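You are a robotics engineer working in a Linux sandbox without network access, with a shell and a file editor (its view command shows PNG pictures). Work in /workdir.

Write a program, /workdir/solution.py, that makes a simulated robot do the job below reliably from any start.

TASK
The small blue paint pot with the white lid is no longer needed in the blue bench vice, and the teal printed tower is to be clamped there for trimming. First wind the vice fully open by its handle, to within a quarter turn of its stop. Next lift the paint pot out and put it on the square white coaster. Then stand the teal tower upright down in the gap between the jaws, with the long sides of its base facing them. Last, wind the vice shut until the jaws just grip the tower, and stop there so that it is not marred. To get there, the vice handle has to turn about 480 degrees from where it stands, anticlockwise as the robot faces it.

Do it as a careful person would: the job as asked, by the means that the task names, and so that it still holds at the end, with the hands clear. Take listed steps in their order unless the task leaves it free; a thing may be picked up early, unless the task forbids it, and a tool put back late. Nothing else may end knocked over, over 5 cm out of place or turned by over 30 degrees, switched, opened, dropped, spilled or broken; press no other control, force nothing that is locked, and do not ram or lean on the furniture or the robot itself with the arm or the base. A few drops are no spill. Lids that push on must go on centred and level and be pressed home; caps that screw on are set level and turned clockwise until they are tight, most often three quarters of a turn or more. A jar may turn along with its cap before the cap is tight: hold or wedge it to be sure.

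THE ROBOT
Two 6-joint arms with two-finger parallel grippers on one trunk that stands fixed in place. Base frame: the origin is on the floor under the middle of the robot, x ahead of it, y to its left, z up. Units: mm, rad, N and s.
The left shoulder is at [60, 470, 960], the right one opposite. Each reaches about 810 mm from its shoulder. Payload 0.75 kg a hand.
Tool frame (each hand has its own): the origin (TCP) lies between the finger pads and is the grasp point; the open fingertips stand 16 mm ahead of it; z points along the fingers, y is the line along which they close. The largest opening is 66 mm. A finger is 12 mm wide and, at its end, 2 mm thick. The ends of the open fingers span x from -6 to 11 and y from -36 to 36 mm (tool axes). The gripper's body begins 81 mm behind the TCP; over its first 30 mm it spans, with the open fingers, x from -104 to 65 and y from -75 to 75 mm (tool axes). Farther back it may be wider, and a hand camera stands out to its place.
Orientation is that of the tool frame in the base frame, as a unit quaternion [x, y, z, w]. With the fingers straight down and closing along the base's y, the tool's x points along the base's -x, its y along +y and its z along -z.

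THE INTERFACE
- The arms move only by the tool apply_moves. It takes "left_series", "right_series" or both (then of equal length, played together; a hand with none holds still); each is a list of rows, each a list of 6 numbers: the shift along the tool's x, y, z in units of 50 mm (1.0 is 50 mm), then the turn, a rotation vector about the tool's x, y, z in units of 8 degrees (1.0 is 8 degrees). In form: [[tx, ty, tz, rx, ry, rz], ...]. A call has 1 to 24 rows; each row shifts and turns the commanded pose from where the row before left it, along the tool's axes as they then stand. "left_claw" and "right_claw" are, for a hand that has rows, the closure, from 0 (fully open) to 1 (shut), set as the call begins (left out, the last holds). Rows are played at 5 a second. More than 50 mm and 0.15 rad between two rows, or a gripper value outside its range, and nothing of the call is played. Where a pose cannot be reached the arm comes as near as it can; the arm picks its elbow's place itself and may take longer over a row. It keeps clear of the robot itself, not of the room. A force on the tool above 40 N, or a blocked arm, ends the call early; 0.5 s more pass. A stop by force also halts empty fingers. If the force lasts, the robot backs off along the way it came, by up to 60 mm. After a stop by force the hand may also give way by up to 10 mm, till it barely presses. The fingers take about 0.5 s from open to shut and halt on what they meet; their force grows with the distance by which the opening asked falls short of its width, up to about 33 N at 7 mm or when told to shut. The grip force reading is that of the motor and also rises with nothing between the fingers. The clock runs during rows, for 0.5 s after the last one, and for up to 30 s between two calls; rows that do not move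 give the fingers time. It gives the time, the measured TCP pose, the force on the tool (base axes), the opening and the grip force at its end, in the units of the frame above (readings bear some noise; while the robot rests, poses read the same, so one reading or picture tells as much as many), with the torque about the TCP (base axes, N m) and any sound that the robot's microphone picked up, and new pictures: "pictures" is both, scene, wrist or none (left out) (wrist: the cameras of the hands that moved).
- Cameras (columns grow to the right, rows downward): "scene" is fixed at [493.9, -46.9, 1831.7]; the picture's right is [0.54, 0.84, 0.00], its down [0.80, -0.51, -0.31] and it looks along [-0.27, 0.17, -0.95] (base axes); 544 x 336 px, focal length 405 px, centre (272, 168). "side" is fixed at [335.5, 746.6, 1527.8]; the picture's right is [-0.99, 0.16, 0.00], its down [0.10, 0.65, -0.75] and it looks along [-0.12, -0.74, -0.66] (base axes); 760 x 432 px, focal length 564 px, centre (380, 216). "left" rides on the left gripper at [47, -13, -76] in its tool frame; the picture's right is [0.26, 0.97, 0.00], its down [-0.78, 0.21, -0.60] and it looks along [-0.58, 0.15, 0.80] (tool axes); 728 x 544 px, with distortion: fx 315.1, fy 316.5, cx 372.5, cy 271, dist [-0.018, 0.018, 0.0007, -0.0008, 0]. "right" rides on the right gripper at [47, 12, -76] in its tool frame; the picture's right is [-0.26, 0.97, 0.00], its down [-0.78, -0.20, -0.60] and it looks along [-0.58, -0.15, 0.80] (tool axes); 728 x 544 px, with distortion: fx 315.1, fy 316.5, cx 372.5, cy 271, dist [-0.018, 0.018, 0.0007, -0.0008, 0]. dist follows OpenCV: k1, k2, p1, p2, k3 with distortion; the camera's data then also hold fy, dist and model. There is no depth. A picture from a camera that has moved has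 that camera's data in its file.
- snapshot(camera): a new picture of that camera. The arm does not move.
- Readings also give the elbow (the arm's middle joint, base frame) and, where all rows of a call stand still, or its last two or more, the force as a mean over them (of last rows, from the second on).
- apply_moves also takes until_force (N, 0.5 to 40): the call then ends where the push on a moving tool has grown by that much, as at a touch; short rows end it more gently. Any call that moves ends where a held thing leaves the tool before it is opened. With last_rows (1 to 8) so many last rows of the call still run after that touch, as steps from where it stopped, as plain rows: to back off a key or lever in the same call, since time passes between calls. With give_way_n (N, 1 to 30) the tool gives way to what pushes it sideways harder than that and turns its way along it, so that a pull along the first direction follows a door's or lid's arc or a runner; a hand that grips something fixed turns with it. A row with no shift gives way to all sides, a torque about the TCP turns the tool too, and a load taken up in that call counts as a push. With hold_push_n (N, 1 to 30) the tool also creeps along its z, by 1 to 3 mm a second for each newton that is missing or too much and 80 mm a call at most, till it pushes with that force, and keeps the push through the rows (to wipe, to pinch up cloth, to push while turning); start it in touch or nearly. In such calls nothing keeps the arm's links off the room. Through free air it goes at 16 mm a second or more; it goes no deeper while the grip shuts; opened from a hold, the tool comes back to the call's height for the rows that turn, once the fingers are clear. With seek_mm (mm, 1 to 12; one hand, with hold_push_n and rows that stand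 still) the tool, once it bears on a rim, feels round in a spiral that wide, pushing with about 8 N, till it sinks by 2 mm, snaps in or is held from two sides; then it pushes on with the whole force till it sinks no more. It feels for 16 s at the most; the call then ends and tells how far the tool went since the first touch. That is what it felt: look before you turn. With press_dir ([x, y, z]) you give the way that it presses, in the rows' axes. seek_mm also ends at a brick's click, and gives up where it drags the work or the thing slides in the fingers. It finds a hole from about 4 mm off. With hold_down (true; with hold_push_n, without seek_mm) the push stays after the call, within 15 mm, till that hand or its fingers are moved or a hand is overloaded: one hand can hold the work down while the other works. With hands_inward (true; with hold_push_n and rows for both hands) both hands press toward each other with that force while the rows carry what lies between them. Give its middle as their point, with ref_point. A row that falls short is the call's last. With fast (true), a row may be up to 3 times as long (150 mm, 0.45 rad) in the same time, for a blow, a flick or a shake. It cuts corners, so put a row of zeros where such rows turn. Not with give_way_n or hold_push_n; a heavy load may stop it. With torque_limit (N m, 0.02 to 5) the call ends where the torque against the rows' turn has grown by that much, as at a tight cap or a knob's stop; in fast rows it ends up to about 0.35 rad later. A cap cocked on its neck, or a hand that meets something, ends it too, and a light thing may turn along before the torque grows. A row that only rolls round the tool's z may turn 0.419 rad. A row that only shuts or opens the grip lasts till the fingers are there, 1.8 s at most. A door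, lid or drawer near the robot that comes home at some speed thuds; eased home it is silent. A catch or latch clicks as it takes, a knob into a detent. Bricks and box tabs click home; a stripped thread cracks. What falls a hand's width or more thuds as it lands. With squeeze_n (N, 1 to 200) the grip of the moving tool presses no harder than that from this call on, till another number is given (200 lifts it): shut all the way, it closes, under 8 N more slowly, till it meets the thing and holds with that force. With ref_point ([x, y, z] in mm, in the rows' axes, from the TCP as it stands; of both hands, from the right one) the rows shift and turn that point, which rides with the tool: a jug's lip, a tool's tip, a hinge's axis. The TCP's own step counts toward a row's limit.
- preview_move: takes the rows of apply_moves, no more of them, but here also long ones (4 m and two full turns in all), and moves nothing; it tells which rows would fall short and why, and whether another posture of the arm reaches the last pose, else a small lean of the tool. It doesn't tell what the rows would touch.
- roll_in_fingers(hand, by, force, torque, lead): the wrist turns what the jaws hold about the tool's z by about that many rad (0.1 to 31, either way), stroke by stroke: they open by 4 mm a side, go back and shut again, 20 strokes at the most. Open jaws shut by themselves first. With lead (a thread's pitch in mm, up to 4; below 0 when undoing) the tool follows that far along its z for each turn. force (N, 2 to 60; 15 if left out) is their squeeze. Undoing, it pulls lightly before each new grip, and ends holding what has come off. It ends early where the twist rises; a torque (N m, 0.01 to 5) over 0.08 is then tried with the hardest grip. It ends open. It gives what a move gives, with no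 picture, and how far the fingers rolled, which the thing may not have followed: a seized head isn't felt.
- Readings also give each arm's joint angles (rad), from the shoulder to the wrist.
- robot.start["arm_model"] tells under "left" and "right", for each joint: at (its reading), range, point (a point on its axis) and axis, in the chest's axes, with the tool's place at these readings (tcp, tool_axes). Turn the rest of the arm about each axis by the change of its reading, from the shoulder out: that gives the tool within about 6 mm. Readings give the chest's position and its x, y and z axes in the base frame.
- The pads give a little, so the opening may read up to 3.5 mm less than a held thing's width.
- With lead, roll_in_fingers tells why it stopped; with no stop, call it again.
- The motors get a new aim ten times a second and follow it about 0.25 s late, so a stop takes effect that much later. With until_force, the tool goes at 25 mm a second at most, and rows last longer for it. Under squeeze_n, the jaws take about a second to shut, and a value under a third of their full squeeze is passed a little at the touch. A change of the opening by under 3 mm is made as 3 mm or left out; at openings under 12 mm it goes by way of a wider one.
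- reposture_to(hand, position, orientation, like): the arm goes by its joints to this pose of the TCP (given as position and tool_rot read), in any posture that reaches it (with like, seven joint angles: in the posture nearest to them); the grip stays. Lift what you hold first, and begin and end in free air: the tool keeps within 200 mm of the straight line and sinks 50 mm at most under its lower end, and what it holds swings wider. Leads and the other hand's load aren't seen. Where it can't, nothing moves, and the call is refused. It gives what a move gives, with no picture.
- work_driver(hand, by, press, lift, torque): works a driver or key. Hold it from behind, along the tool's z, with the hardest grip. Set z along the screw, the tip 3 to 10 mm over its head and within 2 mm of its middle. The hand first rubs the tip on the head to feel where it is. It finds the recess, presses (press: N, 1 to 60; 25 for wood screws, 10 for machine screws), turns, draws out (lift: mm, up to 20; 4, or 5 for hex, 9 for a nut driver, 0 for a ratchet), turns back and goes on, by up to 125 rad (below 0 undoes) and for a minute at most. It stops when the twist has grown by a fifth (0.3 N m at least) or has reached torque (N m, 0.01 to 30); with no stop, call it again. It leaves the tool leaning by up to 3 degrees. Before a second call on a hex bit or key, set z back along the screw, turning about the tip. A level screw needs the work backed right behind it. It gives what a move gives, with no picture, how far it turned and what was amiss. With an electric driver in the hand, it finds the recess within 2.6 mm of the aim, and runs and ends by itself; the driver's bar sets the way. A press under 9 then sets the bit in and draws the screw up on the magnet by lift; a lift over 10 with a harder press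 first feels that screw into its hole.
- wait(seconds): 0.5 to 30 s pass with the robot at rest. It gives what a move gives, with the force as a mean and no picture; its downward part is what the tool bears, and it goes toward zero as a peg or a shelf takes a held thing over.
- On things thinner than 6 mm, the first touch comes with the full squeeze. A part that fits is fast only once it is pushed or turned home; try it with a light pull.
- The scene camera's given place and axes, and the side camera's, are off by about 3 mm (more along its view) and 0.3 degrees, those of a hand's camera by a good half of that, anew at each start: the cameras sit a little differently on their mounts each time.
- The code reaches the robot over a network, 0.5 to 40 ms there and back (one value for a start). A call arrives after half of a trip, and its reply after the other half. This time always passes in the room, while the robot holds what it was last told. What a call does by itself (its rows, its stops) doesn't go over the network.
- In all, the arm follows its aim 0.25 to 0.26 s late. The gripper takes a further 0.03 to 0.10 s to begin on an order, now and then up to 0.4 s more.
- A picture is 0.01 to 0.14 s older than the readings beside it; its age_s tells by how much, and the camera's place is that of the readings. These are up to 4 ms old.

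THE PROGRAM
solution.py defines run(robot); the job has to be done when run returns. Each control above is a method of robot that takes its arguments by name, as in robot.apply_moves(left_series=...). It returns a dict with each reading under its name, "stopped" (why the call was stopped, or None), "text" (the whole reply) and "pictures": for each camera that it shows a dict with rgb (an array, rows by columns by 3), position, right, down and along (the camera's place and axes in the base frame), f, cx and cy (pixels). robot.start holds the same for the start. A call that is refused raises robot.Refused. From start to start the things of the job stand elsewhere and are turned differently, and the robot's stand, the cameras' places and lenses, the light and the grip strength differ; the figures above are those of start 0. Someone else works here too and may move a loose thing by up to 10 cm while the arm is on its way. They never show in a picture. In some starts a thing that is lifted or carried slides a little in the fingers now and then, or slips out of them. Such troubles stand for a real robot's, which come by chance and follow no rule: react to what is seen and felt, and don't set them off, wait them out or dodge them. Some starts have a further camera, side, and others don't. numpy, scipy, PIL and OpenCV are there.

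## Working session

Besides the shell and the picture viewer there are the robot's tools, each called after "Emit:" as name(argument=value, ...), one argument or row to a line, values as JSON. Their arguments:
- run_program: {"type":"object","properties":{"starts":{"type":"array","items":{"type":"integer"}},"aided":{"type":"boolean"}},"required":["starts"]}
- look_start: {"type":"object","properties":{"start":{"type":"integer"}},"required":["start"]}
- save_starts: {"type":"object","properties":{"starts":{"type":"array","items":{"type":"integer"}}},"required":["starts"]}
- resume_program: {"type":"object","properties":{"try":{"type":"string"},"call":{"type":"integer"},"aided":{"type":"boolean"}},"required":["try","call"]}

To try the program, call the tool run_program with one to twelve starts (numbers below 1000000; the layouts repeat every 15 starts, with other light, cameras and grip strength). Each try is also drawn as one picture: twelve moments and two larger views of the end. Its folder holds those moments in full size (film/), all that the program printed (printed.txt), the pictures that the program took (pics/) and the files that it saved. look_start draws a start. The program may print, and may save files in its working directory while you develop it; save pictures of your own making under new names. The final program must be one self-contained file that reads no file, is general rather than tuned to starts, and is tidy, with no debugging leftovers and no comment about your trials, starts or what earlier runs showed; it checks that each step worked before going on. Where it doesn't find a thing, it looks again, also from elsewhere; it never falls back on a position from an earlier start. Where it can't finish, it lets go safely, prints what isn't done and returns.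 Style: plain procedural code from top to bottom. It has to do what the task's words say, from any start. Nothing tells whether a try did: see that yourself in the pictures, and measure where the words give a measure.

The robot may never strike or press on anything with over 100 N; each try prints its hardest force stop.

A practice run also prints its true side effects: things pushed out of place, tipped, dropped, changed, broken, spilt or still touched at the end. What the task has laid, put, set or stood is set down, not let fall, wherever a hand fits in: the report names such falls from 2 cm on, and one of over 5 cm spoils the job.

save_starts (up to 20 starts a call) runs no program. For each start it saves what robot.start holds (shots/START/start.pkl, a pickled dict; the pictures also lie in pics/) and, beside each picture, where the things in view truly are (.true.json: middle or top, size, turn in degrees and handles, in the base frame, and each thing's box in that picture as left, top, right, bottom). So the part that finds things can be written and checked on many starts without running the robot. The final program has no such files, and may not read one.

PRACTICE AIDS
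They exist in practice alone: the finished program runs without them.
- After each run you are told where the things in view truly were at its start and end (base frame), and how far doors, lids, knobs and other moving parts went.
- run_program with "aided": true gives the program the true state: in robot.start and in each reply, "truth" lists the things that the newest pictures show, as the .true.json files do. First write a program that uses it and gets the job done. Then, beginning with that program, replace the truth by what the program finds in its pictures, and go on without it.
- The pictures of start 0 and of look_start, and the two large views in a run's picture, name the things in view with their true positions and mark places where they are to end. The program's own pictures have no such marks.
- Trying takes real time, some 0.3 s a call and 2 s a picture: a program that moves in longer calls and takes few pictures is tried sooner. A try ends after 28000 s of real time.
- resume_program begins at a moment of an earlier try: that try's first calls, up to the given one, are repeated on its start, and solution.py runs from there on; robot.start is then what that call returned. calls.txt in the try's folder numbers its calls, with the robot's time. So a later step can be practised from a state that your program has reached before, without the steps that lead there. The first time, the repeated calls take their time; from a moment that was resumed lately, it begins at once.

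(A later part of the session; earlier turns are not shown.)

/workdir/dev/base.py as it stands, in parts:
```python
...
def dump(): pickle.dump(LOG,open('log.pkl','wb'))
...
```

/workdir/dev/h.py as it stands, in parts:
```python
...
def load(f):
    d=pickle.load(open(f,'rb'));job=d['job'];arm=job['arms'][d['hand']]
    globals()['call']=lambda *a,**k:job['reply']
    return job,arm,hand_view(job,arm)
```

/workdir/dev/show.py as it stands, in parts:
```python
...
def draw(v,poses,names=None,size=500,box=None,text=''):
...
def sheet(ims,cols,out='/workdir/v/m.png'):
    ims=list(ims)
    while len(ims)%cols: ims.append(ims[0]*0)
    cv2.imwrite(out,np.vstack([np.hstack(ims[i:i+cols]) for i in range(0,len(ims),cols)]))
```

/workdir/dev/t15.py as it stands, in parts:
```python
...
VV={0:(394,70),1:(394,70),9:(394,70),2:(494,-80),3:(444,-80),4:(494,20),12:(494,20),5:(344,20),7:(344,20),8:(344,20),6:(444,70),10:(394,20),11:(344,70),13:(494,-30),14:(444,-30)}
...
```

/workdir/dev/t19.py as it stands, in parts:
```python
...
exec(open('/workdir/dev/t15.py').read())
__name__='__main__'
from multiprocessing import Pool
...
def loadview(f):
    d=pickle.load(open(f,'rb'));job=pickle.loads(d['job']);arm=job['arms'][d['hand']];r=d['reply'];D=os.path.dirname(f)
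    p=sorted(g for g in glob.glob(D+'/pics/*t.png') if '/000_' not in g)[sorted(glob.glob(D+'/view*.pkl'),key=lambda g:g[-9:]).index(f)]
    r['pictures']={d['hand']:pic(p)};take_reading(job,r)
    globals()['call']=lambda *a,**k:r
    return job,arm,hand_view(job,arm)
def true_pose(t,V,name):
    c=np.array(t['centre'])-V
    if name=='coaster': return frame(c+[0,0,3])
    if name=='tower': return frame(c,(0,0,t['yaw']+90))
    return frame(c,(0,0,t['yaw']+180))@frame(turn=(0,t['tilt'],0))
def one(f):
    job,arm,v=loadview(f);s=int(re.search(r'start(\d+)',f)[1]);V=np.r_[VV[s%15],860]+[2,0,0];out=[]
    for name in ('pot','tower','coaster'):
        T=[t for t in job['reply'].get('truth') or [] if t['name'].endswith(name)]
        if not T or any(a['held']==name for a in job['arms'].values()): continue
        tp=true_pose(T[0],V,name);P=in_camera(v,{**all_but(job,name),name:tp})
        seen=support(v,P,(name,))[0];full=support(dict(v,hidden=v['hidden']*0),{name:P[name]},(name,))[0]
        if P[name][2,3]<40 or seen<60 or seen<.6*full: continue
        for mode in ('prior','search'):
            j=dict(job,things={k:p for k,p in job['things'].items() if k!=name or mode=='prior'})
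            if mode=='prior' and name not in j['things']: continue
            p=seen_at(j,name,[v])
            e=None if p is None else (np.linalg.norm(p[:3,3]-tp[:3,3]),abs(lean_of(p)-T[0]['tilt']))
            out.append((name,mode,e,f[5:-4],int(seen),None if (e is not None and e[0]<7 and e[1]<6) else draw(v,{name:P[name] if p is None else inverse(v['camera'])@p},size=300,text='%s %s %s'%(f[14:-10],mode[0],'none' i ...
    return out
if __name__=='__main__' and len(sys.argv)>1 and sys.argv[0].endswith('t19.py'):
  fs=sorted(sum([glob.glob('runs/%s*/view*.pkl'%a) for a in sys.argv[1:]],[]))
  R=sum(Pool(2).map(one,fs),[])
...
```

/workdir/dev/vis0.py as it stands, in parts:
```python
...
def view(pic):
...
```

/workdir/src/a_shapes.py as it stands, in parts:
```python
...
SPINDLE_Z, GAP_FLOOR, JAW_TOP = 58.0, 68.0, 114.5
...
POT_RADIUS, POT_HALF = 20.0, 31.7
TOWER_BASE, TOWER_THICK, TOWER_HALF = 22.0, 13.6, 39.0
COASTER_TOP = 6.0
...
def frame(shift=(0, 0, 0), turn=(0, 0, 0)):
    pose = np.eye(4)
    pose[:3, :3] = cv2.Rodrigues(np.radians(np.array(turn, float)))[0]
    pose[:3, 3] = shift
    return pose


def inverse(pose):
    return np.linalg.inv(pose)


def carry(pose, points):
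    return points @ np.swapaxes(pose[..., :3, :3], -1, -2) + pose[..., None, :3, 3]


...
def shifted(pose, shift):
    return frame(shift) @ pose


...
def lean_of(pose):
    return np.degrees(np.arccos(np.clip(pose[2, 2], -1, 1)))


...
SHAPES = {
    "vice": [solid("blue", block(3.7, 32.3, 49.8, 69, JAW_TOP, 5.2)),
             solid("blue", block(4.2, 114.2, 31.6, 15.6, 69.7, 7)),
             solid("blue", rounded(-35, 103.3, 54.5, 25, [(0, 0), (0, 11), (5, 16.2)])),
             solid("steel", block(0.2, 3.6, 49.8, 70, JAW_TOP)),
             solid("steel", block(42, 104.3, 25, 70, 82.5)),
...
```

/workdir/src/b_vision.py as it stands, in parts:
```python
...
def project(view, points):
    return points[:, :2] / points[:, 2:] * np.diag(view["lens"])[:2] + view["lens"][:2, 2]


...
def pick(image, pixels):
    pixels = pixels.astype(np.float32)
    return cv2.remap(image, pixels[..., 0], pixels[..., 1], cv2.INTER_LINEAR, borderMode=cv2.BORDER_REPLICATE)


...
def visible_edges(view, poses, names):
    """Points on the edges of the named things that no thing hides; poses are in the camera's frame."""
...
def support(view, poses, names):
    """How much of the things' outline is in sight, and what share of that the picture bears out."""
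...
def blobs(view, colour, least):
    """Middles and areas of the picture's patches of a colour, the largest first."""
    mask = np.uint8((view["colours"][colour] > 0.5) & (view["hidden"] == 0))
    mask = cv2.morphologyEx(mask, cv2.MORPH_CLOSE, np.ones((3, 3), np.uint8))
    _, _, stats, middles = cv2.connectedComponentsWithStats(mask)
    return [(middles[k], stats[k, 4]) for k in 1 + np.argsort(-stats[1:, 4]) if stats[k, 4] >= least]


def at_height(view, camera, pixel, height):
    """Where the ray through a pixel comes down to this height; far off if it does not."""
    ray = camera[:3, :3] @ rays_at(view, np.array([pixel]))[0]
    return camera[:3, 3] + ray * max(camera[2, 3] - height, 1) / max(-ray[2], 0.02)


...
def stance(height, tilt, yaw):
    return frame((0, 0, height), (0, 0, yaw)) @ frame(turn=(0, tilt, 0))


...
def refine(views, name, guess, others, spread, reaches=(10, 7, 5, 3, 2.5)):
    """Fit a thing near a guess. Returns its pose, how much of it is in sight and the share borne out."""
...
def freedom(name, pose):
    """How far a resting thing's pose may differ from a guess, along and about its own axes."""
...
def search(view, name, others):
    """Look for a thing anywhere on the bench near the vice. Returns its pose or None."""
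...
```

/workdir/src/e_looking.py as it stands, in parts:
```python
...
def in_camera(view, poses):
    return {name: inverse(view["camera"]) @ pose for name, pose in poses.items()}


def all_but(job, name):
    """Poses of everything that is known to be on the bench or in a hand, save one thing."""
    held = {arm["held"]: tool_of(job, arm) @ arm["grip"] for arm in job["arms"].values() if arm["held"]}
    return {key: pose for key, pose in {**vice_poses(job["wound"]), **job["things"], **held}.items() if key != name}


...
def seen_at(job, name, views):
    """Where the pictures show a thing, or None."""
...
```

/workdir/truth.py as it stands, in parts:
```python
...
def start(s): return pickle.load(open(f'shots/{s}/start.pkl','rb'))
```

Emit:
run_program(
  starts=[27,30,31,32,33,34,35,36],
  aided=true,
)

```text
start 27: the program ran to its end; ended at 372 s after 204 calls; force stops 0; side effects: none; picture: runs/020_start27/film.png
truly, at the start (base frame, mm): vice handle middle [368.0, 26.0, 907.0], turned to 480.0 degrees (shut 0.0, open 2400.0); settled paint pot middle [490.0, 25.0, 994.0], turned -179.0 degrees; blank coaster middle [530.0, 210.0, 863.0], turned 180.0 degrees; stringy test tower middle [530.0, -190.0, 899.0], turned -90.0 degrees; bench vice jaw gap top [475.0, 20.0, 928.0], turned -90.0 degrees; vice jaw middle [469.0, 20.0, 928.0], slid to 8.0 (shut 0.0, open 40.0); tarnished brass gear middle [500.0, -380.0, 867.0], turned 180.0 degrees
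truly, at the end (base frame, mm): vice handle middle [388.0, 21.0, 931.0], turned to 1705.8 degrees (shut 0.0, open 2400.0); settled paint pot middle [530.0, 208.0, 897.0], turned -177.0 degrees; blank coaster middle [530.0, 210.0, 863.0], turned 180.0 degrees; stringy test tower middle [489.0, 20.0, 967.0], turned -90.0 degrees; bench vice jaw gap top [475.0, 20.0, 928.0], turned -90.0 degrees; tarnished brass gear middle [500.0, -380.0, 867.0], turned 180.0 degrees; rough wood offcut middle [530.0, 450.0, 877.0], turned 180.0 degrees; sanding block middle [490.0, -560.0, 875.0], turned 180.0 degrees
truly, parts that move: vice handle turns from 0 (shut) to 2400 (open) degrees: 480 at the start, 26.4 to 1705.8 on the way, 1705.8 at the end; vice jaw slides from 0 (shut) to 40 (open) mm: 8 at the start, 0.4 to 28.4 on the way, 28.4 at the end; polishing tumbler power switch turns from 0 (shut) to 44 (open) degrees: -0 at the start, -0 to -0 on the way, -0 at the end; polishing tumbler timer dial turns from 0 (shut) to 120 (open) degrees: 0 at the start, 0 to 0 on the way, 0 at the end; drill bench third drawer slides from 0 (shut) to 340 (open) mm: 0 at the start, 0 to 0 on the way, 0 at the end; drill bench second drawer slides from 0 (shut) to 340 (open) mm: 0 at the start, 0 to 0 on the way, 0 at the end; sanding disc turns from 0 (shut) to 360 (open) degrees: -0 at the start, -0 to -0 on the way, -0 at the end; disc sander power switch turns from 0 (shut) to 44 (open) degrees: -0 at the start, -0 to -0 on the way, -0 at the end
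Done.

start 30: the program ran to its end; ended at 343 s after 195 calls; force stops 0; side effects: none; picture: runs/020_start30/film.png
truly, at the start (base frame, mm): vice handle middle [268.0, 77.0, 907.0], turned to 480.0 degrees (shut 0.0, open 2400.0); settled paint pot middle [390.0, 75.0, 994.0], turned -179.0 degrees; blank coaster middle [430.0, 260.0, 863.0], turned -180.0 degrees; stringy test tower middle [430.0, -140.0, 899.0], turned -90.0 degrees; bench vice jaw gap top [375.0, 70.0, 928.0], turned -90.0 degrees; vice jaw middle [369.0, 70.0, 928.0], slid to 8.0 (shut 0.0, open 40.0); tarnished brass gear middle [400.0, -330.0, 867.0], turned -180.0 degrees; extrusion offcut middle [600.0, 0.0, 870.0], turned -180.0 degrees; polishing tumbler power switch middle [548.0, -285.0, 910.0], turned to -0.0 degrees (shut 0.0, open 44.0); wall hook middle [609.0, -130.0, 868.0], turned -106.0 degrees; pencil middle [590.0, 290.0, 864.0], turned -50.0 degrees; rough wood offcut middle [430.0, 500.0, 877.0], turned -180.0 degrees
truly, at the end (base frame, mm): vice handle middle [288.0, 71.0, 931.0], turned to 1705.8 degrees (shut 0.0, open 2400.0); settled paint pot middle [431.0, 260.0, 897.0], turned -176.0 degrees; blank coaster middle [430.0, 260.0, 863.0], turned 180.0 degrees; stringy test tower middle [389.0, 70.0, 967.0], turned -90.0 degrees; bench vice jaw gap top [375.0, 70.0, 928.0], turned -90.0 degrees; sanding block middle [390.0, -510.0, 875.0], turned -180.0 degrees; tarnished brass gear middle [400.0, -330.0, 867.0], turned -180.0 degrees; rough wood offcut middle [430.0, 500.0, 877.0], turned -180.0 degrees; unpainted vase middle [430.0, -630.0, 925.0], turned -180.0 degrees; polishing tumbler timer dial middle [555.0, -338.0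, 911.0], turned to 0.0 degrees (shut 0.0, open 120.0); polishing tumbler start button middle [559.0, -459.0, 907.0], slid to -0.0 (shut 0.0, open 4.0); polishing tumbler power switch middle [548.0, -285.0, 910.0], turned to -0.0 degrees (shut 0.0, open 44.0); vice jaw middle [389.0, 70.0, 928.0], slid to 28.4 (shut 0.0, open 40.0)
truly, parts that move: vice handle turns from 0 (shut) to 2400 (open) degrees: 480 at the start, 26.9 to 1705.8 on the way, 1705.8 at the end; vice jaw slides from 0 (shut) to 40 (open) mm: 8 at the start, 0.4 to 28.4 on the way, 28.4 at the end; polishing tumbler power switch turns from 0 (shut) to 44 (open) degrees: -0 at the start, -0 to -0 on the way, -0 at the end; polishing tumbler timer dial turns from 0 (shut) to 120 (open) degrees: 0 at the start, 0 to 0 on the way, 0 at the end; polishing tumbler start button slides from 0 (shut) to 4 (open) mm: -0 at the start, -0 to -0 on the way, -0 at the end; drill bench second drawer slides from 0 (shut) to 340 (open) mm: 0 at the start, 0 to 0 on the way, 0 at the end; drill bench third drawer slides from 0 (shut) to 340 (open) mm: 0 at the start, 0 to 0 on the way, 0 at the end; sanding disc turns from 0 (shut) to 360 (open) degrees: -0 at the start, -0 to -0 on the way, -0 at the end
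Done.

start 31: the program ran to its end; ended at 314 s after 172 calls; force stops 0; side effects: none; picture: runs/020_start31/film.png
truly, at the start (base frame, mm): vice handle middle [268.0, 76.0, 907.0], turned to 480.0 degrees (shut 0.0, open 2400.0); settled paint pot middle [390.0, 75.0, 994.0], turned -179.0 degrees; blank coaster middle [430.0, 260.0, 863.0], turned 180.0 degrees; stringy test tower middle [430.0, -140.0, 899.0], turned -90.0 degrees; bench vice jaw gap top [375.0, 70.0, 928.0], turned -90.0 degrees; vice jaw middle [369.0, 70.0, 928.0], slid to 8.0 (shut 0.0, open 40.0); tarnished brass gear middle [400.0, -330.0, 867.0], turned 180.0 degrees; polishing tumbler power switch middle [548.0, -285.0, 910.0], turned to -0.0 degrees (shut 0.0, open 44.0); pencil middle [590.0, 290.0, 864.0], turned -50.0 degrees; rough wood offcut middle [430.0, 500.0, 877.0], turned 180.0 degrees; extrusion offcut middle [600.0, 0.0, 870.0], turned 180.0 degrees; wall hook middle [609.0, -130.0, 868.0], turned -106.0 degrees; polishing tumbler timer dial middle [555.0, -338.0, 911.0], turned to 0.0 degrees (shut 0.0, open 120.0)
truly, at the end (base frame, mm): vice handle middle [288.0, 71.0, 931.0], turned to 1705.4 degrees (shut 0.0, open 2400.0); settled paint pot middle [430.0, 260.0, 897.0], turned -163.0 degrees; blank coaster middle [430.0, 260.0, 863.0], turned 180.0 degrees; stringy test tower middle [389.0, 70.0, 967.0], turned -90.0 degrees; bench vice jaw gap top [375.0, 70.0, 928.0], turned -90.0 degrees; sanding block middle [390.0, -510.0, 875.0], turned 180.0 degrees; tarnished brass gear middle [400.0, -330.0, 867.0], turned 180.0 degrees; rough wood offcut middle [430.0, 500.0, 877.0], turned 180.0 degrees; unpainted vase middle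 [430.0, -630.0, 925.0], turned 180.0 degrees; polishing tumbler timer dial middle [555.0, -338.0, 911.0], turned to 0.0 degrees (shut 0.0, open 120.0); polishing tumbler start button middle [559.0, -459.0, 907.0], slid to -0.0 (shut 0.0, open 4.0); polishing tumbler power switch middle [548.0, -285.0, 910.0], turned to -0.0 degrees (shut 0.0, open 44.0); vice jaw middle [389.0, 70.0, 928.0], slid to 28.4 (shut 0.0, open 40.0)
truly, parts that move: vice handle turns from 0 (shut) to 2400 (open) degrees: 480 at the start, 32.7 to 1705.4 on the way, 1705.4 at the end; vice jaw slides from 0 (shut) to 40 (open) mm: 8 at the start, 0.5 to 28.4 on the way, 28.4 at the end; polishing tumbler power switch turns from 0 (shut) to 44 (open) degrees: -0 at the start, -0 to -0 on the way, -0 at the end; polishing tumbler timer dial turns from 0 (shut) to 120 (open) degrees: 0 at the start, 0 to 0 on the way, 0 at the end; polishing tumbler start button slides from 0 (shut) to 4 (open) mm: -0 at the start, -0 to -0 on the way, -0 at the end; drill bench third drawer slides from 0 (shut) to 340 (open) mm: 0 at the start, 0 to 0 on the way, 0 at the end; drill bench second drawer slides from 0 (shut) to 340 (open) mm: 0 at the start, 0 to 0 on the way, 0 at the end; sanding disc turns from 0 (shut) to 360 (open) degrees: -0 at the start, -0 to -0 on the way, -0 at the end
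Done.

start 32: the program ran to its end; ended at 357 s after 199 calls; force stops 0; side effects: none; picture: runs/020_start32/film.png
truly, at the start (base frame, mm): vice handle middle [368.0, -74.0, 907.0], turned to 480.0 degrees (shut 0.0, open 2400.0); settled paint pot middle [490.0, -75.0, 994.0], turned -179.0 degrees; blank coaster middle [530.0, 110.0, 863.0], turned 180.0 degrees; stringy test tower middle [530.0, -290.0, 899.0], turned -90.0 degrees; vice jaw middle [469.0, -80.0, 928.0], slid to 8.0 (shut 0.0, open 40.0); tarnished brass gear middle [500.0, -480.0, 867.0], turned 180.0 degrees; polishing tumbler power switch middle [648.0, -435.0, 910.0], turned to -0.0 degrees (shut 0.0, open 44.0); rough wood offcut middle [530.0, 350.0, 877.0], turned 180.0 degrees
truly, at the end (base frame, mm): vice handle middle [388.0, -79.0, 931.0], turned to 1705.0 degrees (shut 0.0, open 2400.0); settled paint pot middle [530.0, 108.0, 897.0], turned -179.0 degrees; blank coaster middle [530.0, 110.0, 863.0], turned 180.0 degrees; stringy test tower middle [489.0, -81.0, 967.0], turned -90.0 degrees; bench vice jaw gap top [475.0, -80.0, 928.0], turned -90.0 degrees; tarnished brass gear middle [500.0, -480.0, 867.0], turned 180.0 degrees; rough wood offcut middle [530.0, 350.0, 877.0], turned 180.0 degrees; marked wood block middle [500.0, 610.0, 874.0], turned -84.0 degrees
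truly, parts that move: vice handle turns from 0 (shut) to 2400 (open) degrees: 480 at the start, 24.1 to 1705 on the way, 1705 at the end; vice jaw slides from 0 (shut) to 40 (open) mm: 8 at the start, 0.4 to 28.4 on the way, 28.4 at the end; polishing tumbler power switch turns from 0 (shut) to 44 (open) degrees: -0 at the start, -0 to -0 on the way, -0 at the end; drill bench second drawer slides from 0 (shut) to 340 (open) mm: 0 at the start, 0 to 0 on the way, 0 at the end; polishing tumbler timer dial turns from 0 (shut) to 120 (open) degrees: 0 at the start, 0 to 0 on the way, 0 at the end; drill bench third drawer slides from 0 (shut) to 340 (open) mm: 0 at the start, 0 to 0 on the way, 0 at the end; sanding disc turns from 0 (shut) to 360 (open) degrees: -0 at the start, -0 to -0 on the way, -0 at the end; disc sander power switch turns from 0 (shut) to 44 (open) degrees: -0 at the start, -0 to -0 on the way, -0 at the end
Done.

start 33: the program ran to its end; ended at 339 s after 193 calls; force stops 0; side effects: none; picture: runs/020_start33/film.png
truly, at the start (base frame, mm): vice handle middle [318.0, -74.0, 907.0], turned to 480.0 degrees (shut 0.0, open 2400.0); settled paint pot middle [440.0, -75.0, 994.0], turned -179.0 degrees; blank coaster middle [480.0, 110.0, 863.0], turned 180.0 degrees; stringy test tower middle [480.0, -290.0, 899.0], turned -90.0 degrees; bench vice jaw gap top [425.0, -80.0, 928.0], turned -90.0 degrees; rough wood offcut middle [480.0, 350.0, 877.0], turned 180.0 degrees; vice jaw middle [419.0, -80.0, 928.0], slid to 8.0 (shut 0.0, open 40.0); marked wood block middle [450.0, 610.0, 874.0], turned -84.0 degrees; marked wood block middle [450.0, 720.0, 874.0], turned -90.0 degrees; tarnished brass gear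 middle [450.0, -480.0, 867.0], turned 180.0 degrees; polishing tumbler power switch middle [598.0, -435.0, 910.0], turned to -0.0 degrees (shut 0.0, open 44.0); sanding disc middle [756.0, 400.0, 990.0], turned to -0.0 degrees (shut 0.0, open 360.0); polishing tumbler timer dial middle [605.0, -488.0, 911.0], turned to 0.0 degrees (shut 0.0, open 120.0); wall hook middle [658.0, -280.0, 868.0], turned -106.0 degrees; extrusion offcut middle [650.0, -150.0, 870.0], turned 180.0 degrees
truly, at the end (base frame, mm): vice handle middle [338.0, -79.0, 931.0], turned to 1706.3 degrees (shut 0.0, open 2400.0); settled paint pot middle [487.0, 110.0, 897.0], turned -162.0 degrees; blank coaster middle [480.0, 110.0, 863.0], turned 180.0 degrees; stringy test tower middle [439.0, -79.0, 967.0], turned -90.0 degrees; bench vice jaw gap top [425.0, -80.0, 928.0], turned -90.0 degrees; tarnished brass gear middle [450.0, -480.0, 867.0], turned 180.0 degrees; rough wood offcut middle [480.0, 350.0, 877.0], turned 180.0 degrees; marked wood block middle [450.0, 610.0, 874.0], turned -84.0 degrees; sanding block middle [440.0, -660.0, 875.0], turned 180.0 degrees; polishing tumbler power switch middle [598.0, -435.0, 910.0], turned to -0.0 degrees (shut 0.0, open 44.0); vice jaw middle [439.0, -80.0, 928.0], slid to 28.4 (shut 0.0, open 40.0)
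truly, parts that move: vice handle turns from 0 (shut) to 2400 (open) degrees: 480 at the start, 28.4 to 1706.3 on the way, 1706.3 at the end; vice jaw slides from 0 (shut) to 40 (open) mm: 8 at the start, 0.5 to 28.4 on the way, 28.4 at the end; polishing tumbler power switch turns from 0 (shut) to 44 (open) degrees: -0 at the start, -0 to -0 on the way, -0 at the end; sanding disc turns from 0 (shut) to 360 (open) degrees: -0 at the start, -0 to -0 on the way, -0 at the end; polishing tumbler timer dial turns from 0 (shut) to 120 (open) degrees: 0 at the start, 0 to 0 on the way, 0 at the end; drill bench second drawer slides from 0 (shut) to 340 (open) mm: 0 at the start, 0 to 0 on the way, 0 at the end; drill bench third drawer slides from 0 (shut) to 340 (open) mm: 0 at the start, 0 to 0 on the way, 0 at the end; disc sander power switch turns from 0 (shut) to 44 (open) degrees: -0 at the start, -0 to -0 on the way, -0 at the end
Done.

start 34: the program ran to its end; ended at 369 s after 207 calls; force stops 0; side effects: none; picture: runs/020_start34/film.png
truly, at the start (base frame, mm): vice handle middle [368.0, 27.0, 907.0], turned to 480.0 degrees (shut 0.0, open 2400.0); settled paint pot middle [490.0, 25.0, 994.0], turned -179.0 degrees; blank coaster middle [530.0, 210.0, 863.0], turned -180.0 degrees; stringy test tower middle [530.0, -190.0, 899.0], turned -90.0 degrees; bench vice jaw gap top [475.0, 20.0, 928.0], turned -90.0 degrees; vice jaw middle [469.0, 20.0, 928.0], slid to 8.0 (shut 0.0, open 40.0)
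truly, at the end (base frame, mm): vice handle middle [388.0, 21.0, 931.0], turned to 1705.7 degrees (shut 0.0, open 2400.0); settled paint pot middle [531.0, 209.0, 897.0], turned -172.0 degrees; blank coaster middle [530.0, 210.0, 863.0], turned -180.0 degrees; stringy test tower middle [489.0, 21.0, 967.0], turned -90.0 degrees; bench vice jaw gap top [475.0, 20.0, 928.0], turned -90.0 degrees; tarnished brass gear middle [500.0, -380.0, 867.0], turned -180.0 degrees; rough wood offcut middle [530.0, 450.0, 877.0], turned -180.0 degrees; sanding block middle [490.0, -560.0, 875.0], turned -180.0 degrees
truly, parts that move: vice handle turns from 0 (shut) to 2400 (open) degrees: 480 at the start, 30.4 to 1705.7 on the way, 1705.7 at the end; vice jaw slides from 0 (shut) to 40 (open) mm: 8 at the start, 0.5 to 28.4 on the way, 28.4 at the end; polishing tumbler power switch turns from 0 (shut) to 44 (open) degrees: -0 at the start, -0 to -0 on the way, -0 at the end; polishing tumbler timer dial turns from 0 (shut) to 120 (open) degrees: 0 at the start, 0 to 0 on the way, 0 at the end; drill bench second drawer slides from 0 (shut) to 340 (open) mm: 0 at the start, 0 to 0 on the way, 0 at the end; drill bench third drawer slides from 0 (shut) to 340 (open) mm: 0 at the start, 0 to 0 on the way, 0 at the end; sanding disc turns from 0 (shut) to 360 (open) degrees: -0 at the start, -0 to -0 on the way, -0 at the end; disc sander power switch turns from 0 (shut) to 44 (open) degrees: -0 at the start, -0 to -0 on the way, -0 at the end
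Done.

start 35: the program ran to its end; ended at 316 s after 175 calls; force stops 0; side effects: none; picture: runs/020_start35/film.png
truly, at the start (base frame, mm): vice handle middle [218.0, 27.0, 907.0], turned to 480.0 degrees (shut 0.0, open 2400.0); settled paint pot middle [340.0, 25.0, 994.0], turned -179.0 degrees; blank coaster middle [380.0, 210.0, 863.0], turned 180.0 degrees; stringy test tower middle [380.0, -190.0, 899.0], turned -90.0 degrees; bench vice jaw gap top [325.0, 20.0, 928.0], turned -90.0 degrees; vice jaw middle [319.0, 20.0, 928.0], slid to 8.0 (shut 0.0, open 40.0); pencil middle [540.0, 240.0, 864.0], turned -50.0 degrees; rough wood offcut middle [380.0, 450.0, 877.0], turned 180.0 degrees; extrusion offcut middle [550.0, -50.0, 870.0], turned 180.0 degrees; tarnished brass gear middle [350.0, -380.0, 867.0], turned 180.0 degrees; polishing tumbler power switch middle [498.0, -335.0, 910.0], turned to -0.0 degrees (shut 0.0, open 44.0); wall hook middle [558.0, -180.0, 868.0], turned -106.0 degrees; drill bench second drawer middle [442.0, 332.0, 746.0], slid to 0.0 (shut 0.0, open 340.0)
truly, at the end (base frame, mm): vice handle middle [238.0, 21.0, 931.0], turned to 1705.5 degrees (shut 0.0, open 2400.0); settled paint pot middle [380.0, 209.0, 897.0], turned -176.0 degrees; blank coaster middle [380.0, 210.0, 863.0], turned 180.0 degrees; stringy test tower middle [339.0, 21.0, 967.0], turned -90.0 degrees; bench vice jaw gap top [325.0, 20.0, 928.0], turned -90.0 degrees; tarnished brass gear middle [350.0, -380.0, 867.0], turned 180.0 degrees; rough wood offcut middle [380.0, 450.0, 877.0], turned 180.0 degrees; sanding block middle [340.0, -560.0, 875.0], turned 180.0 degrees; polishing tumbler timer dial middle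 [505.0, -388.0, 911.0], turned to 0.0 degrees (shut 0.0, open 120.0); polishing tumbler power switch middle [498.0, -335.0, 910.0], turned to -0.0 degrees (shut 0.0, open 44.0); polishing tumbler start button middle [509.0, -509.0, 907.0], slid to -0.0 (shut 0.0, open 4.0); unpainted vase middle [380.0, -680.0, 925.0], turned 180.0 degrees; polishing tumbler lid middle [636.0, -420.0, 1006.0], turned to -0.0 degrees (shut 0.0, open 100.0); marked wood block middle [350.0, 710.0, 874.0], turned -84.0 degrees
truly, parts that move: vice handle turns from 0 (shut) to 2400 (open) degrees: 480 at the start, 25.1 to 1705.5 on the way, 1705.5 at the end; vice jaw slides from 0 (shut) to 40 (open) mm: 8 at the start, 0.4 to 28.4 on the way, 28.4 at the end; polishing tumbler power switch turns from 0 (shut) to 44 (open) degrees: -0 at the start, -0 to -0 on the way, -0 at the end; drill bench second drawer slides from 0 (shut) to 340 (open) mm: 0 at the start, 0 to 0 on the way, 0 at the end; polishing tumbler lid turns from 0 (shut) to 100 (open) degrees: -0 at the start, -0 to -0 on the way, -0 at the end; drill bench third drawer slides from 0 (shut) to 340 (open) mm: 0 at the start, 0 to 0 on the way, 0 at the end; polishing tumbler timer dial turns from 0 (shut) to 120 (open) degrees: 0 at the start, 0 to 0 on the way, 0 at the end; polishing tumbler start button slides from 0 (shut) to 4 (open) mm: -0 at the start, -0 to -0 on the way, -0 at the end
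Done.

start 36: the program ran to its end; ended at 323 s after 182 calls; force stops 0; side effects: none; picture: runs/020_start36/film.png
truly, at the start (base frame, mm): vice handle middle [318.0, 76.0, 907.0], turned to 480.0 degrees (shut 0.0, open 2400.0); settled paint pot middle [440.0, 75.0, 994.0], turned -179.0 degrees; blank coaster middle [480.0, 260.0, 863.0], turned 180.0 degrees; stringy test tower middle [480.0, -140.0, 899.0], turned -90.0 degrees; bench vice jaw gap top [425.0, 70.0, 928.0], turned -90.0 degrees; vice jaw middle [419.0, 70.0, 928.0], slid to 8.0 (shut 0.0, open 40.0); tarnished brass gear middle [450.0, -330.0, 867.0], turned 180.0 degrees; rough wood offcut middle [480.0, 500.0, 877.0], turned 180.0 degrees; polishing tumbler power switch middle [598.0, -285.0, 910.0], turned to -0.0 degrees (shut 0.0, open 44.0); pencil middle [640.0, 290.0, 864.0], turned -50.0 degrees; extrusion offcut middle [650.0, 0.0, 870.0], turned 180.0 degrees
truly, at the end (base frame, mm): vice handle middle [338.0, 71.0, 931.0], turned to 1706.3 degrees (shut 0.0, open 2400.0); settled paint pot middle [480.0, 262.0, 897.0], turned -160.0 degrees; blank coaster middle [480.0, 260.0, 863.0], turned 180.0 degrees; stringy test tower middle [439.0, 70.0, 967.0], turned -90.0 degrees; bench vice jaw gap top [425.0, 70.0, 928.0], turned -90.0 degrees; sanding block middle [440.0, -510.0, 875.0], turned 180.0 degrees; tarnished brass gear middle [450.0, -330.0, 867.0], turned 180.0 degrees; rough wood offcut middle [480.0, 500.0, 877.0], turned 180.0 degrees; unpainted vase middle [480.0, -630.0, 925.0], turned 180.0 degrees
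truly, parts that move: vice handle turns from 0 (shut) to 2400 (open) degrees: 480 at the start, 27.1 to 1706.3 on the way, 1706.3 at the end; vice jaw slides from 0 (shut) to 40 (open) mm: 8 at the start, 0.5 to 28.4 on the way, 28.4 at the end; polishing tumbler power switch turns from 0 (shut) to 44 (open) degrees: -0 at the start, -0 to -0 on the way, -0 at the end; polishing tumbler timer dial turns from 0 (shut) to 120 (open) degrees: 0 at the start, 0 to 0 on the way, 0 at the end; polishing tumbler start button slides from 0 (shut) to 4 (open) mm: -0 at the start, -0 to -0 on the way, -0 at the end; drill bench third drawer slides from 0 (shut) to 340 (open) mm: 0 at the start, 0 to 0 on the way, 0 at the end; drill bench second drawer slides from 0 (shut) to 340 (open) mm: 0 at the start, 0 to 0 on the way, 0 at the end; sanding disc turns from 0 (shut) to 360 (open) degrees: -0 at the start, -0 to -0 on the way, -0 at the end
Done.
```

```bash
cd /workdir && python3 sm.py 020 | cut -c1-900
```

```text
== runs/020_start27 Done.
   53.0 knob; 77.3 CP open; 87.2 pick pot 20.0 right [ 33.  189.8  36.5]; 110.9 deliver right inf handover 15.1; 151.5 deliver left 0.0 [ 33.  189.8  36.5]; 194.9 CP pot; 202.9 pick tower 3.7 right [-19.   0. 107.]; 220.9 deliver right 2.0 [-19.   0. 107.]; 256.5 CP tower; 279.7 knob; 314.6 STOP left-tool; 368.0 CP pot
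   vice fits 37, <0.6: 2, median 0.80
== runs/020_start30 Done.
   36.8 CRANK?17; 62.5 knob; 85.4 CP open; 95.7 pick pot 0.5 left [ 31.4 191.2  38.2]; 117.8 deliver left 0.5 [ 31.4 191.2  38.2]; 163.0 CP pot; 170.3 pick tower 5.7 right [-19.   0. 107.]; 192.8 deliver right 5.7 [-19.   0. 107.]; 233.9 CP tower; 252.7 knob; 339.7 CP pot
   vice fits 36, <0.6: 3, median 0.74
== runs/020_start31 Done.
   49.0 knob; 72.7 CP open; 83.0 pick pot 2.5 left [ 33.6 190.1  36.9]; 105.9 deliver left 0.6 [ 33.6 190.1  36.9]; 136.2 CP pot; 143.6 pick tower 5.0 right [-19.   0. 107.]; 164.0 deliver right 3.6 [-19.   0. 107.]; 198.4 CP tower; 222.2 knob; 310.1 CP pot
   vice fits 30, <0.6: 4, median 0.84
== runs/020_start32 Done.
   38.9 CRANK?19; 48.3 knob; 49.9 STOP left-tool; 71.8 CP open; 88.8 pick pot 13.1 right [ 31.9 190.   36.4]; 112.2 deliver right inf handover 11.0; 145.2 deliver left 0.0 [ 31.9 190.   36.4]; 183.9 CP pot; 192.0 pick tower 1.5 right [-19.   0. 107.]; 207.1 deliver right 1.5 [-19.   0. 107.]; 241.1 CP tower; 263.5 knob; 352.9 CP pot
   vice fits 37, <0.6: 4, median 0.76
== runs/020_start33 Done.
   52.7 knob; 76.0 CP open; 93.1 pick pot 8.7 right [ 36.7 189.6  39.5]; 115.5 deliver right 5.5 [ 36.7 189.6  39.5]; 163.5 CP pot; 171.2 pick tower 1.8 right [-19.   0. 107.]; 189.6 deliver right 1.5 [-19.   0. 107.]; 220.9 CP tower; 239.7 knob; 261.7 STOP left-tool; 334.7 CP pot
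   vice fits 36, <0.6: 3, median 0.78
== runs/020_start34 Done.
   48.0 knob; 70.5 CP open; 80.5 pick pot 18.9 right [ 33.4 189.6  36.5]; 109.2 deliver right inf handover 15.5; 148.8 deliver left 0.0 [ 33.4 189.6  36.5]; 188.0 CP pot; 196.0 tower search [  32.6 -209.5   35.2]; 196.0 pick tower 3.8 right [-19.   0. 107.]; 214.6 deliver right 2.3 [-19.   0. 107.]; 253.6 CP tower; 276.5 knob; 278.5 STOP left-tool; 364.9 CP pot
   vice fits 40, <0.6: 4, median 0.77
== runs/020_start35 Done.
   47.6 knob; 51.7 STOP left-tool; 72.1 CP open; 82.3 pick pot 2.5 left [ 34.1 190.6  36.9]; 104.6 deliver left 0.5 [ 34.1 190.6  36.9]; 142.2 CP pot; 149.0 pick tower 0.0 right [-19.   0. 107.]; 168.2 deliver right 0.0 [-19.   0. 107.]; 203.6 CP tower; 224.6 knob; 268.7 STOP left-tool; 312.6 CP pot
   vice fits 31, <0.6: 3, median 0.83
== runs/020_start36 Done.
   48.4 knob; 52.4 STOP left-tool; 59.6 STOP left-tool; 72.1 CP open; 82.1 pick pot 4.1 left [ 32.4 191.2  36.8]; 101.6 deliver left 3.9 [ 32.4 191.2  36.8]; 140.6 CP pot; 148.3 pick tower 10.3 right [-19.   0. 107.]; 169.5 deliver right 7.3 [-19.   0. 107.]; 209.3 CP tower; 230.3 knob; 253.4 STOP left-tool; 264.8 STOP left-tool; 319.1 CP pot
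   vice fits 36, <0.6: 3, median 0.76
```

```bash
cd /workdir && export OMP_NUM_THREADS=1 OPENBLAS_NUM_THREADS=1; time python3 dev/t19.py 019 020
```

```text
pot prior 193 none 1 bad 15 median [1.6  0.85]
pot search 193 none 120 bad 26 median [2.61 1.09]
tower prior 124 none 0 bad 0 median [2.3 0.3]
tower search 130 none 3 bad 15 median [2.35 0.25]
coaster prior 219 none 0 bad 0 median [1.76 0.31]
coaster search 219 none 13 bad 2 median [1.65 0.23]
real	2m11.153s
user	4m8.597s
sys	0m1.991s
```

```bash
cd /workdir && cat > dev/bad.py <<'E'
import pickle,sys,cv2,numpy as np
b=[x for x in pickle.load(open('v/bad.pkl','rb')) if x[0]==sys.argv[1] and x[1]==sys.argv[2] and (len(sys.argv)<4 or (x[2] is None)==(sys.argv[3]=='none'))]
b=b[::max(1,len(b)//18)][:18];ims=[cv2.resize(x[5],(260,260)) for x in b]
while len(ims)%6: ims.append(ims[0]*0)
cv2.imwrite('v/m.png',np.vstack([np.hstack(ims[i:i+6]) for i in range(0,len(ims),6)]))
E
python3 dev/bad.py pot prior
```

```text
(no output)
```

View /workdir/v/m.png

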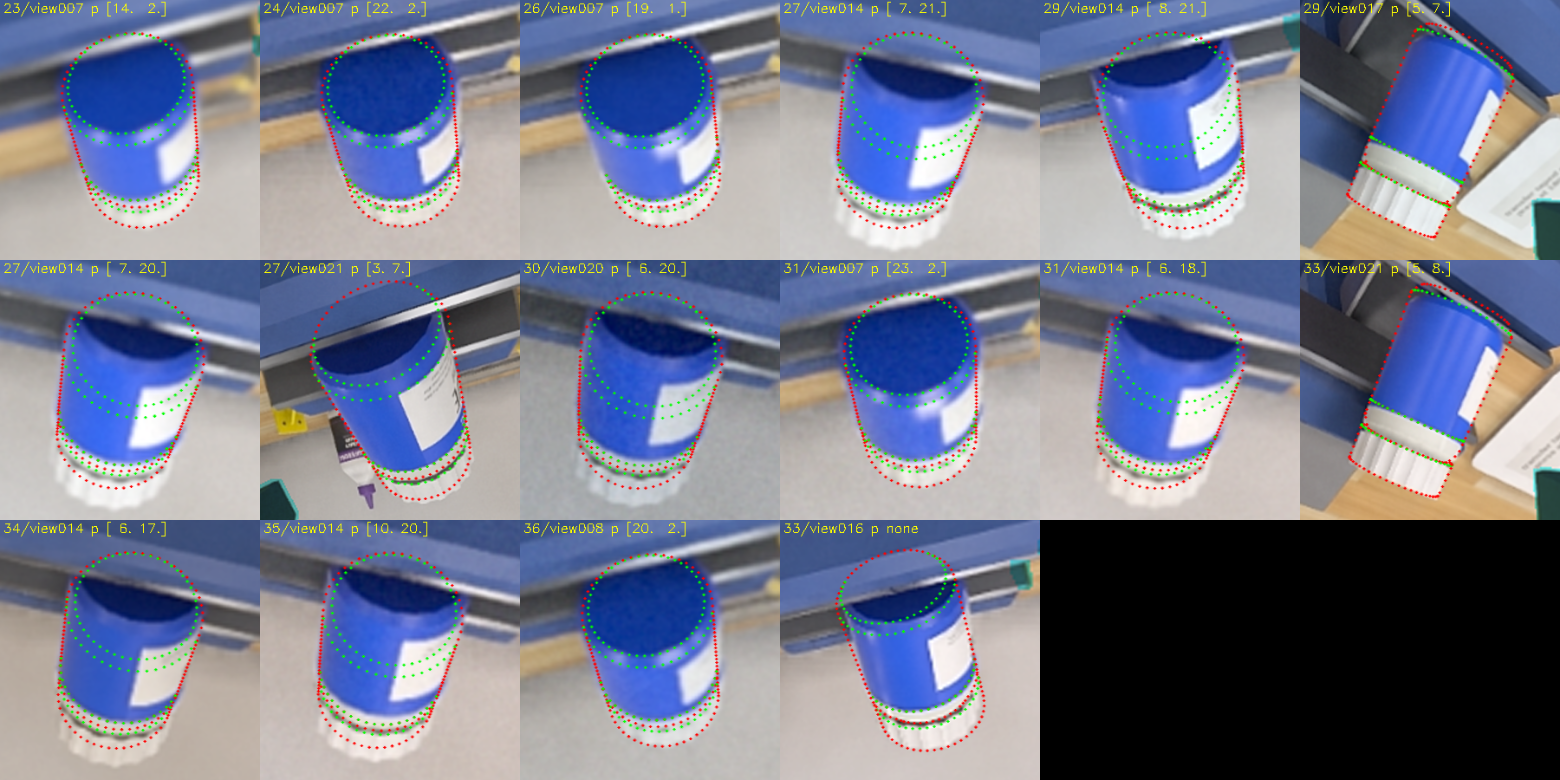

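```bash
cd /workdir && python3 dev/bad.py pot search none
```

```text
(no output)
```

View /workdir/v/m.png

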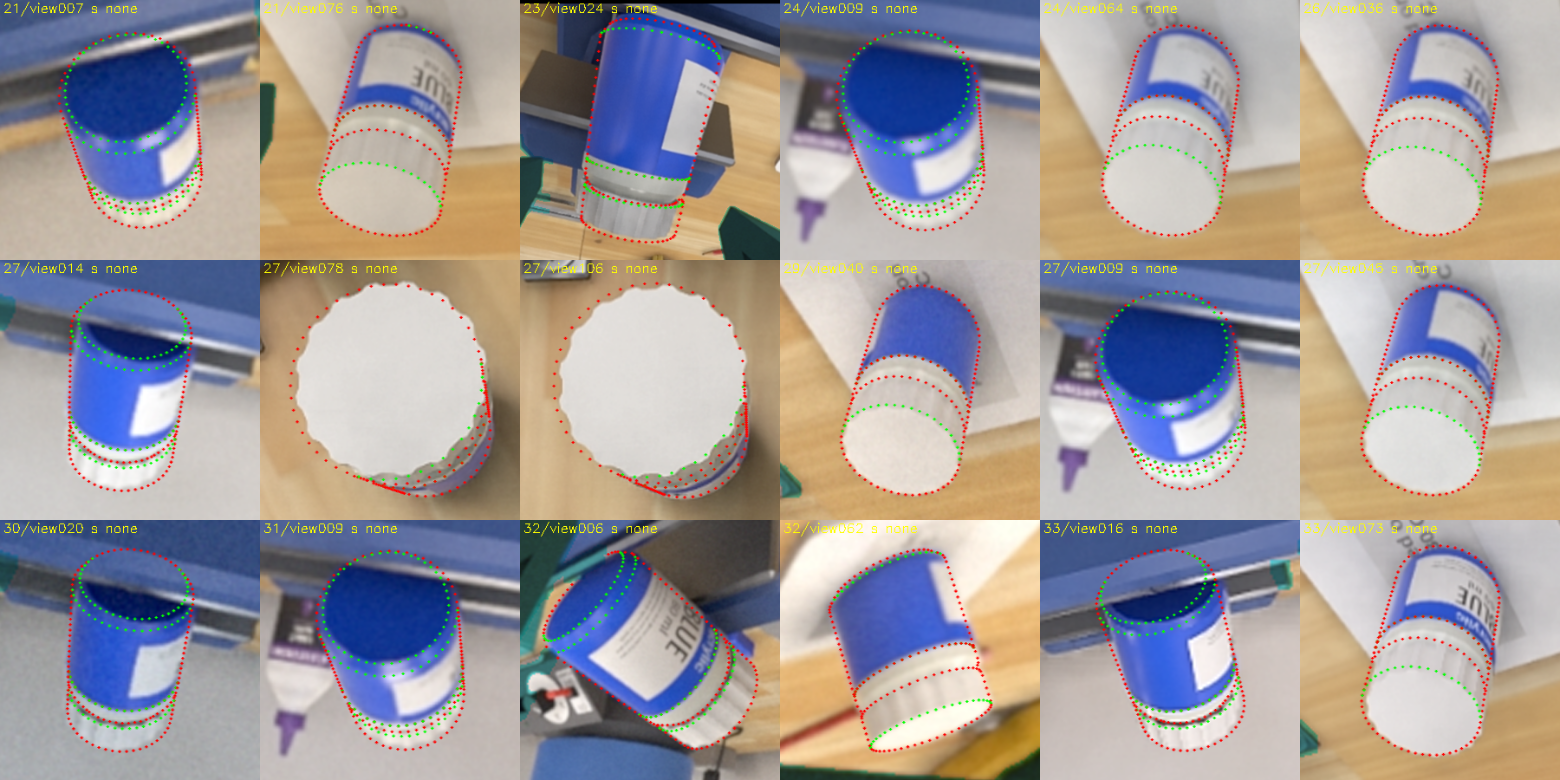

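```bash
cd /workdir && cat > dev/t23.py <<'E'
# cache of hand views with truth, for search tests
__name__='x'
exec(open('/workdir/dev/t19.py').read().replace("__name__='__main__'","__name__='y'"))
__name__='__main__'
def one(f):
    job,arm,v=loadview(f);s=int(re.search(r'start(\d+)',f)[1]);V=np.r_[VV[s%15],860]+[2,0,0]
    T={}
    for name in ('pot','tower','coaster'):
        t=[t for t in job['reply'].get('truth') or [] if t['name'].endswith(name)]
        T[name]=(true_pose(t[0],V,name),t[0]['tilt']) if t else None
    job.pop('reply')
    pickle.dump(dict(job=job,v={k:v[k] for k in ('camera','hidden')},pic=loadview.pic,T=T,f=f,held=[a['held'] for a in job['arms'].values()]),open('cache/%s_%s'%tuple(f.split('/')[1:]),'wb'))
_mv=make_view
def make_view(p):
    loadview.pic=p;return _mv(p)
os.makedirs('cache',exist_ok=True)
fs=sorted(sum([glob.glob('runs/%s*/view*.pkl'%a) for a in sys.argv[1:]],[]))
Pool(2).map(one,fs);print(len(fs))
E
cat > dev/t24.py <<'E'
# t24.py name mode stride [glob]: search / prior test on cached hand views
__name__='x'
exec(open('/workdir/dev/t15.py').read())
import os
if os.path.exists('dev/new.py'): exec(open('dev/new.py').read())
__name__='__main__'
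from multiprocessing import Pool
cv2.setNumThreads(1)
def note(*a): pass
name,mode,stride=sys.argv[1],sys.argv[2],int(sys.argv[3])
def load(f):
    d=pickle.load(open(f,'rb'));v=make_view(d['pic']);v.update(d['v']);return d,d['job'],v
def one(f):
    d,job,v=load(f)
    if name in d['held']: return
    T=d['T'][name];vis=0
    if T is not None:
        P=in_camera(v,{**all_but(job,name),name:T[0]})
        seen=support(v,P,(name,))[0];full=support(dict(v,hidden=v['hidden']*0),{name:P[name]},(name,))[0]
        ray=T[0][:3,3]-v['camera'][:3,3];ray/=np.linalg.norm(ray)
        vis=1 if (P[name][2,3]<40 or seen<60 or seen<.6*full or ray[2]>-.35) else 2
    j=dict(job,things={k:p for k,p in job['things'].items() if k!=name or mode=='prior'})
    if mode=='prior' and name not in j['things']: return
    t0=time.time();p=seen_at(j,name,[v]);t=time.time()-t0
    if p is None: k='miss' if vis==2 else 'absent';e=None
    else:
        e=(999,0) if T is None else (np.linalg.norm(p[:3,3]-T[0][:3,3]),abs(lean_of(p)-T[1]))
        k='good' if e[0]<7 and e[1]<6 else 'false' if e[0]>30 else 'bad' if vis==2 else 'rough'
    im=None
    if k in('miss','false','bad'): im=draw(v,{name:P[name] if p is None else inverse(v['camera'])@p},size=260,text='%s %s %s'%(f[15:-10],k,'' if e is None else np.round(e)))
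    return k,e,t,im,f
if sys.argv[0].endswith('t24.py'):
  fs=sorted(glob.glob('cache/%s*'%(sys.argv[4] if len(sys.argv)>4 else '')))[::stride]
  R=[r for r in Pool(2).map(one,fs,4) if r]
  from collections import Counter
  print(name,mode,dict(Counter(r[0] for r in R)),'time mean %.1f max %.1f'%(np.mean([r[2] for r in R]),max(r[2] for r in R)),'err',np.median([r[1] for r in R if r[0]=='good'],0))
  b=sorted([r for r in R if r[3] is not None],key=lambda r:r[0]);b=b[::len(b)//19+1]
  open('v/bad.txt','w').write('\n'.join(r[4] for r in b))
  if b: sheet([r[3] for r in b],6)
E
export OMP_NUM_THREADS=1 OPENBLAS_NUM_THREADS=1; time python3 dev/t23.py 019 020; du -sh cache; for n in pot tower coaster; do python3 dev/t24.py $n search 3; done
```

```text
447
680M	cache
pot search {'good': 18, 'absent': 72, 'miss': 21, 'false': 8, 'rough': 2, 'bad': 5} time mean 0.4 max 1.8 err [1.93 0.84]
tower search {'absent': 83, 'rough': 6, 'good': 43, 'false': 3, 'bad': 1} time mean 0.1 max 0.3 err [2.07 0.21]
coaster search {'absent': 74, 'good': 65, 'miss': 6, 'false': 4} time mean 0.1 max 0.2 err [1.71 0.22]
real	0m41.328s
user	1m16.727s
sys	0m3.191s
```

```bash
cd /workdir && cat > dev/new.py <<'E'
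def evidence_of(view):
    """For each colour, 1 where the picture has it, -1 where it has another and 0 where it cannot tell."""
    shown = 1 - np.maximum(view["hidden"], view["dark"] * 0.7)
    evidence = {key: 2 * colour - 1 for key, colour in view["colours"].items()}
    evidence["paint"] = np.maximum.reduce([evidence["paint"], view["colours"]["white"] - 1, 1.2 * view["colours"]["blue"] - 1])
    evidence["teal"] = np.maximum(evidence["teal"], -0.6)
    return {key: (value * shown).astype(np.float32) for key, value in evidence.items()}


def likeness(view, evidence, poses, name, shifts):
    """How well the picture has a thing's edges and colours after each of the shifts, all in the camera's frame."""
    edges = {key: value[::2] for key, value in visible_edges(dict(view, hidden=0 * view["hidden"]), poses, (name,)).items()}
    if len(edges["at"]) == 0:
        return np.zeros(len(shifts))
    points = np.maximum(carry(poses[name], edges["at"]) + shifts[:, None], [-np.inf, -np.inf, 10])
    pixels = project(view, points.reshape(-1, 3)).reshape(len(shifts), -1, 2)
    step = edges["normal"] * max(1.3, STEP * view["lens"][0, 0] / poses[name][2, 3])
    across, along = [np.minimum(np.linalg.norm(pick(view["tone"], pixels + s) - pick(view["tone"], pixels - s), axis=2) / 0.15, 1)
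                     for s in (step, step[:, ::-1] * [1, -1])]
    score = across - along
    for colour in set(edges["colour"]):
        k = edges["colour"] == colour
        inside, outside = [pick(evidence[colour], pixels[:, k] + side * step[k]) for side in (-1.3, 1.3)]
        score[:, k] += CW * (inside - np.maximum(outside, 0) * (edges["rim"] & (edges["beyond"] != colour))[k] * (colour != 'white' or name=='coaster'))
    weight = edges["weight"] * (pick(view["hidden"], pixels) == 0)
    return (score * weight).sum(1) / (weight.sum(1) + 0.3 * edges["weight"].sum() + 3)

STEP,CW=2.5,1.0
def stances_of(name):
    """The ways a thing can come to rest, as poses with the height of its origin."""
    if name == "coaster":
        return [stance(COASTER_TOP, 0, yaw) for yaw in range(0, 90, 6)]
    if name == "tower":
        return ([stance(floor + TOWER_HALF, 0, yaw) for floor in (0, GAP_FLOOR) for yaw in range(0, 180, 10)]
                + [stance(8, 94.5, yaw) for yaw in range(0, 360, 10)]
                + [stance(22.5, 93.8, yaw) @ frame(turn=(0, 0, 90)) for yaw in range(0, 360, 10)]
                + [stance(JAW_TOP + 8, 90, yaw) for yaw in range(0, 360, 15)])
    return ([stance(floor + POT_HALF, tilt, 0) for floor in (3, GAP_FLOOR) for tilt in (0, 180)]
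            + [stance(floor + POT_RADIUS, 90, yaw) for floor in (0, GAP_FLOOR) for yaw in range(0, 360, 15)]
            + [stance(height, tilt, yaw) for height, tilt in ((118, 25), (126, 40), (131, 55), (133, 73), (135, 95))
               for yaw in range(0, 360, 20)])


def search(view, name, others):
    """Look for a thing anywhere on the bench near the vice. Returns its pose or None."""
    evidence, to_camera, guesses = evidence_of(view), inverse(view["camera"]), []
    shifts = np.array([(x, y, 0) for x in range(-33, 34, 3) for y in range(-33, 34, 3) if np.hypot(x, y) < 35])
    for pixel, area in blobs(view, SHAPES[name][0]["colour"], 15)[:6]:
        for way in stances_of(name):
            way[:3, 3] = spot = at_height(view, view["camera"], pixel, way[2, 3])
            area_there = area * (np.linalg.norm(spot - view["camera"][:3, 3]) / view["lens"][0, 0]) ** 2
            if (-160 < spot[0] < 330 and abs(spot[1]) < 440 and area_there > (2000 if name == "coaster" else 80)
                    and (spot[2] < 60 or np.hypot(spot[0] + 15, spot[1]) < 80) and (to_camera @ way)[2, 3] > 50):
                scores = likeness(view, evidence, in_camera(view, {**others, name: way}), name, shifts @ to_camera[:3, :3].T)
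                guesses.append((scores.max(), shifted(way, shifts[scores.argmax()])))
    fits = [(0, None)]
    for score, guess in sorted(guesses, key=lambda g: -g[0])[:6]:
        pose, seen, share = refine([view], name, guess, others, freedom(name, guess))
        like = likeness(view, evidence, in_camera(view, {**others, name: pose}), name, np.zeros((1, 3)))[0]
        DBG.append((score,like,seen,share,pose))
        if seen > 12 and share > 0.55 and like > LIKE:
            fits.append((like * share, pose))
    return max(fits, key=lambda f: f[0])[1]
LIKE=.5
DBG=[]
E
export OMP_NUM_THREADS=1 OPENBLAS_NUM_THREADS=1; for n in tower coaster pot; do python3 dev/t24.py $n search 3; done
```

```text
tower search {'absent': 62, 'good': 58, 'false': 11, 'rough': 4, 'bad': 1} time mean 0.5 max 1.0 err [2.17 0.2 ]
coaster search {'absent': 60, 'good': 85, 'false': 3, 'miss': 1} time mean 0.2 max 0.5 err [1.55 0.18]
pot search {'good': 52, 'rough': 11, 'absent': 55, 'false': 5, 'miss': 2, 'bad': 1} time mean 1.0 max 5.3 err [1.36 0.87]
```

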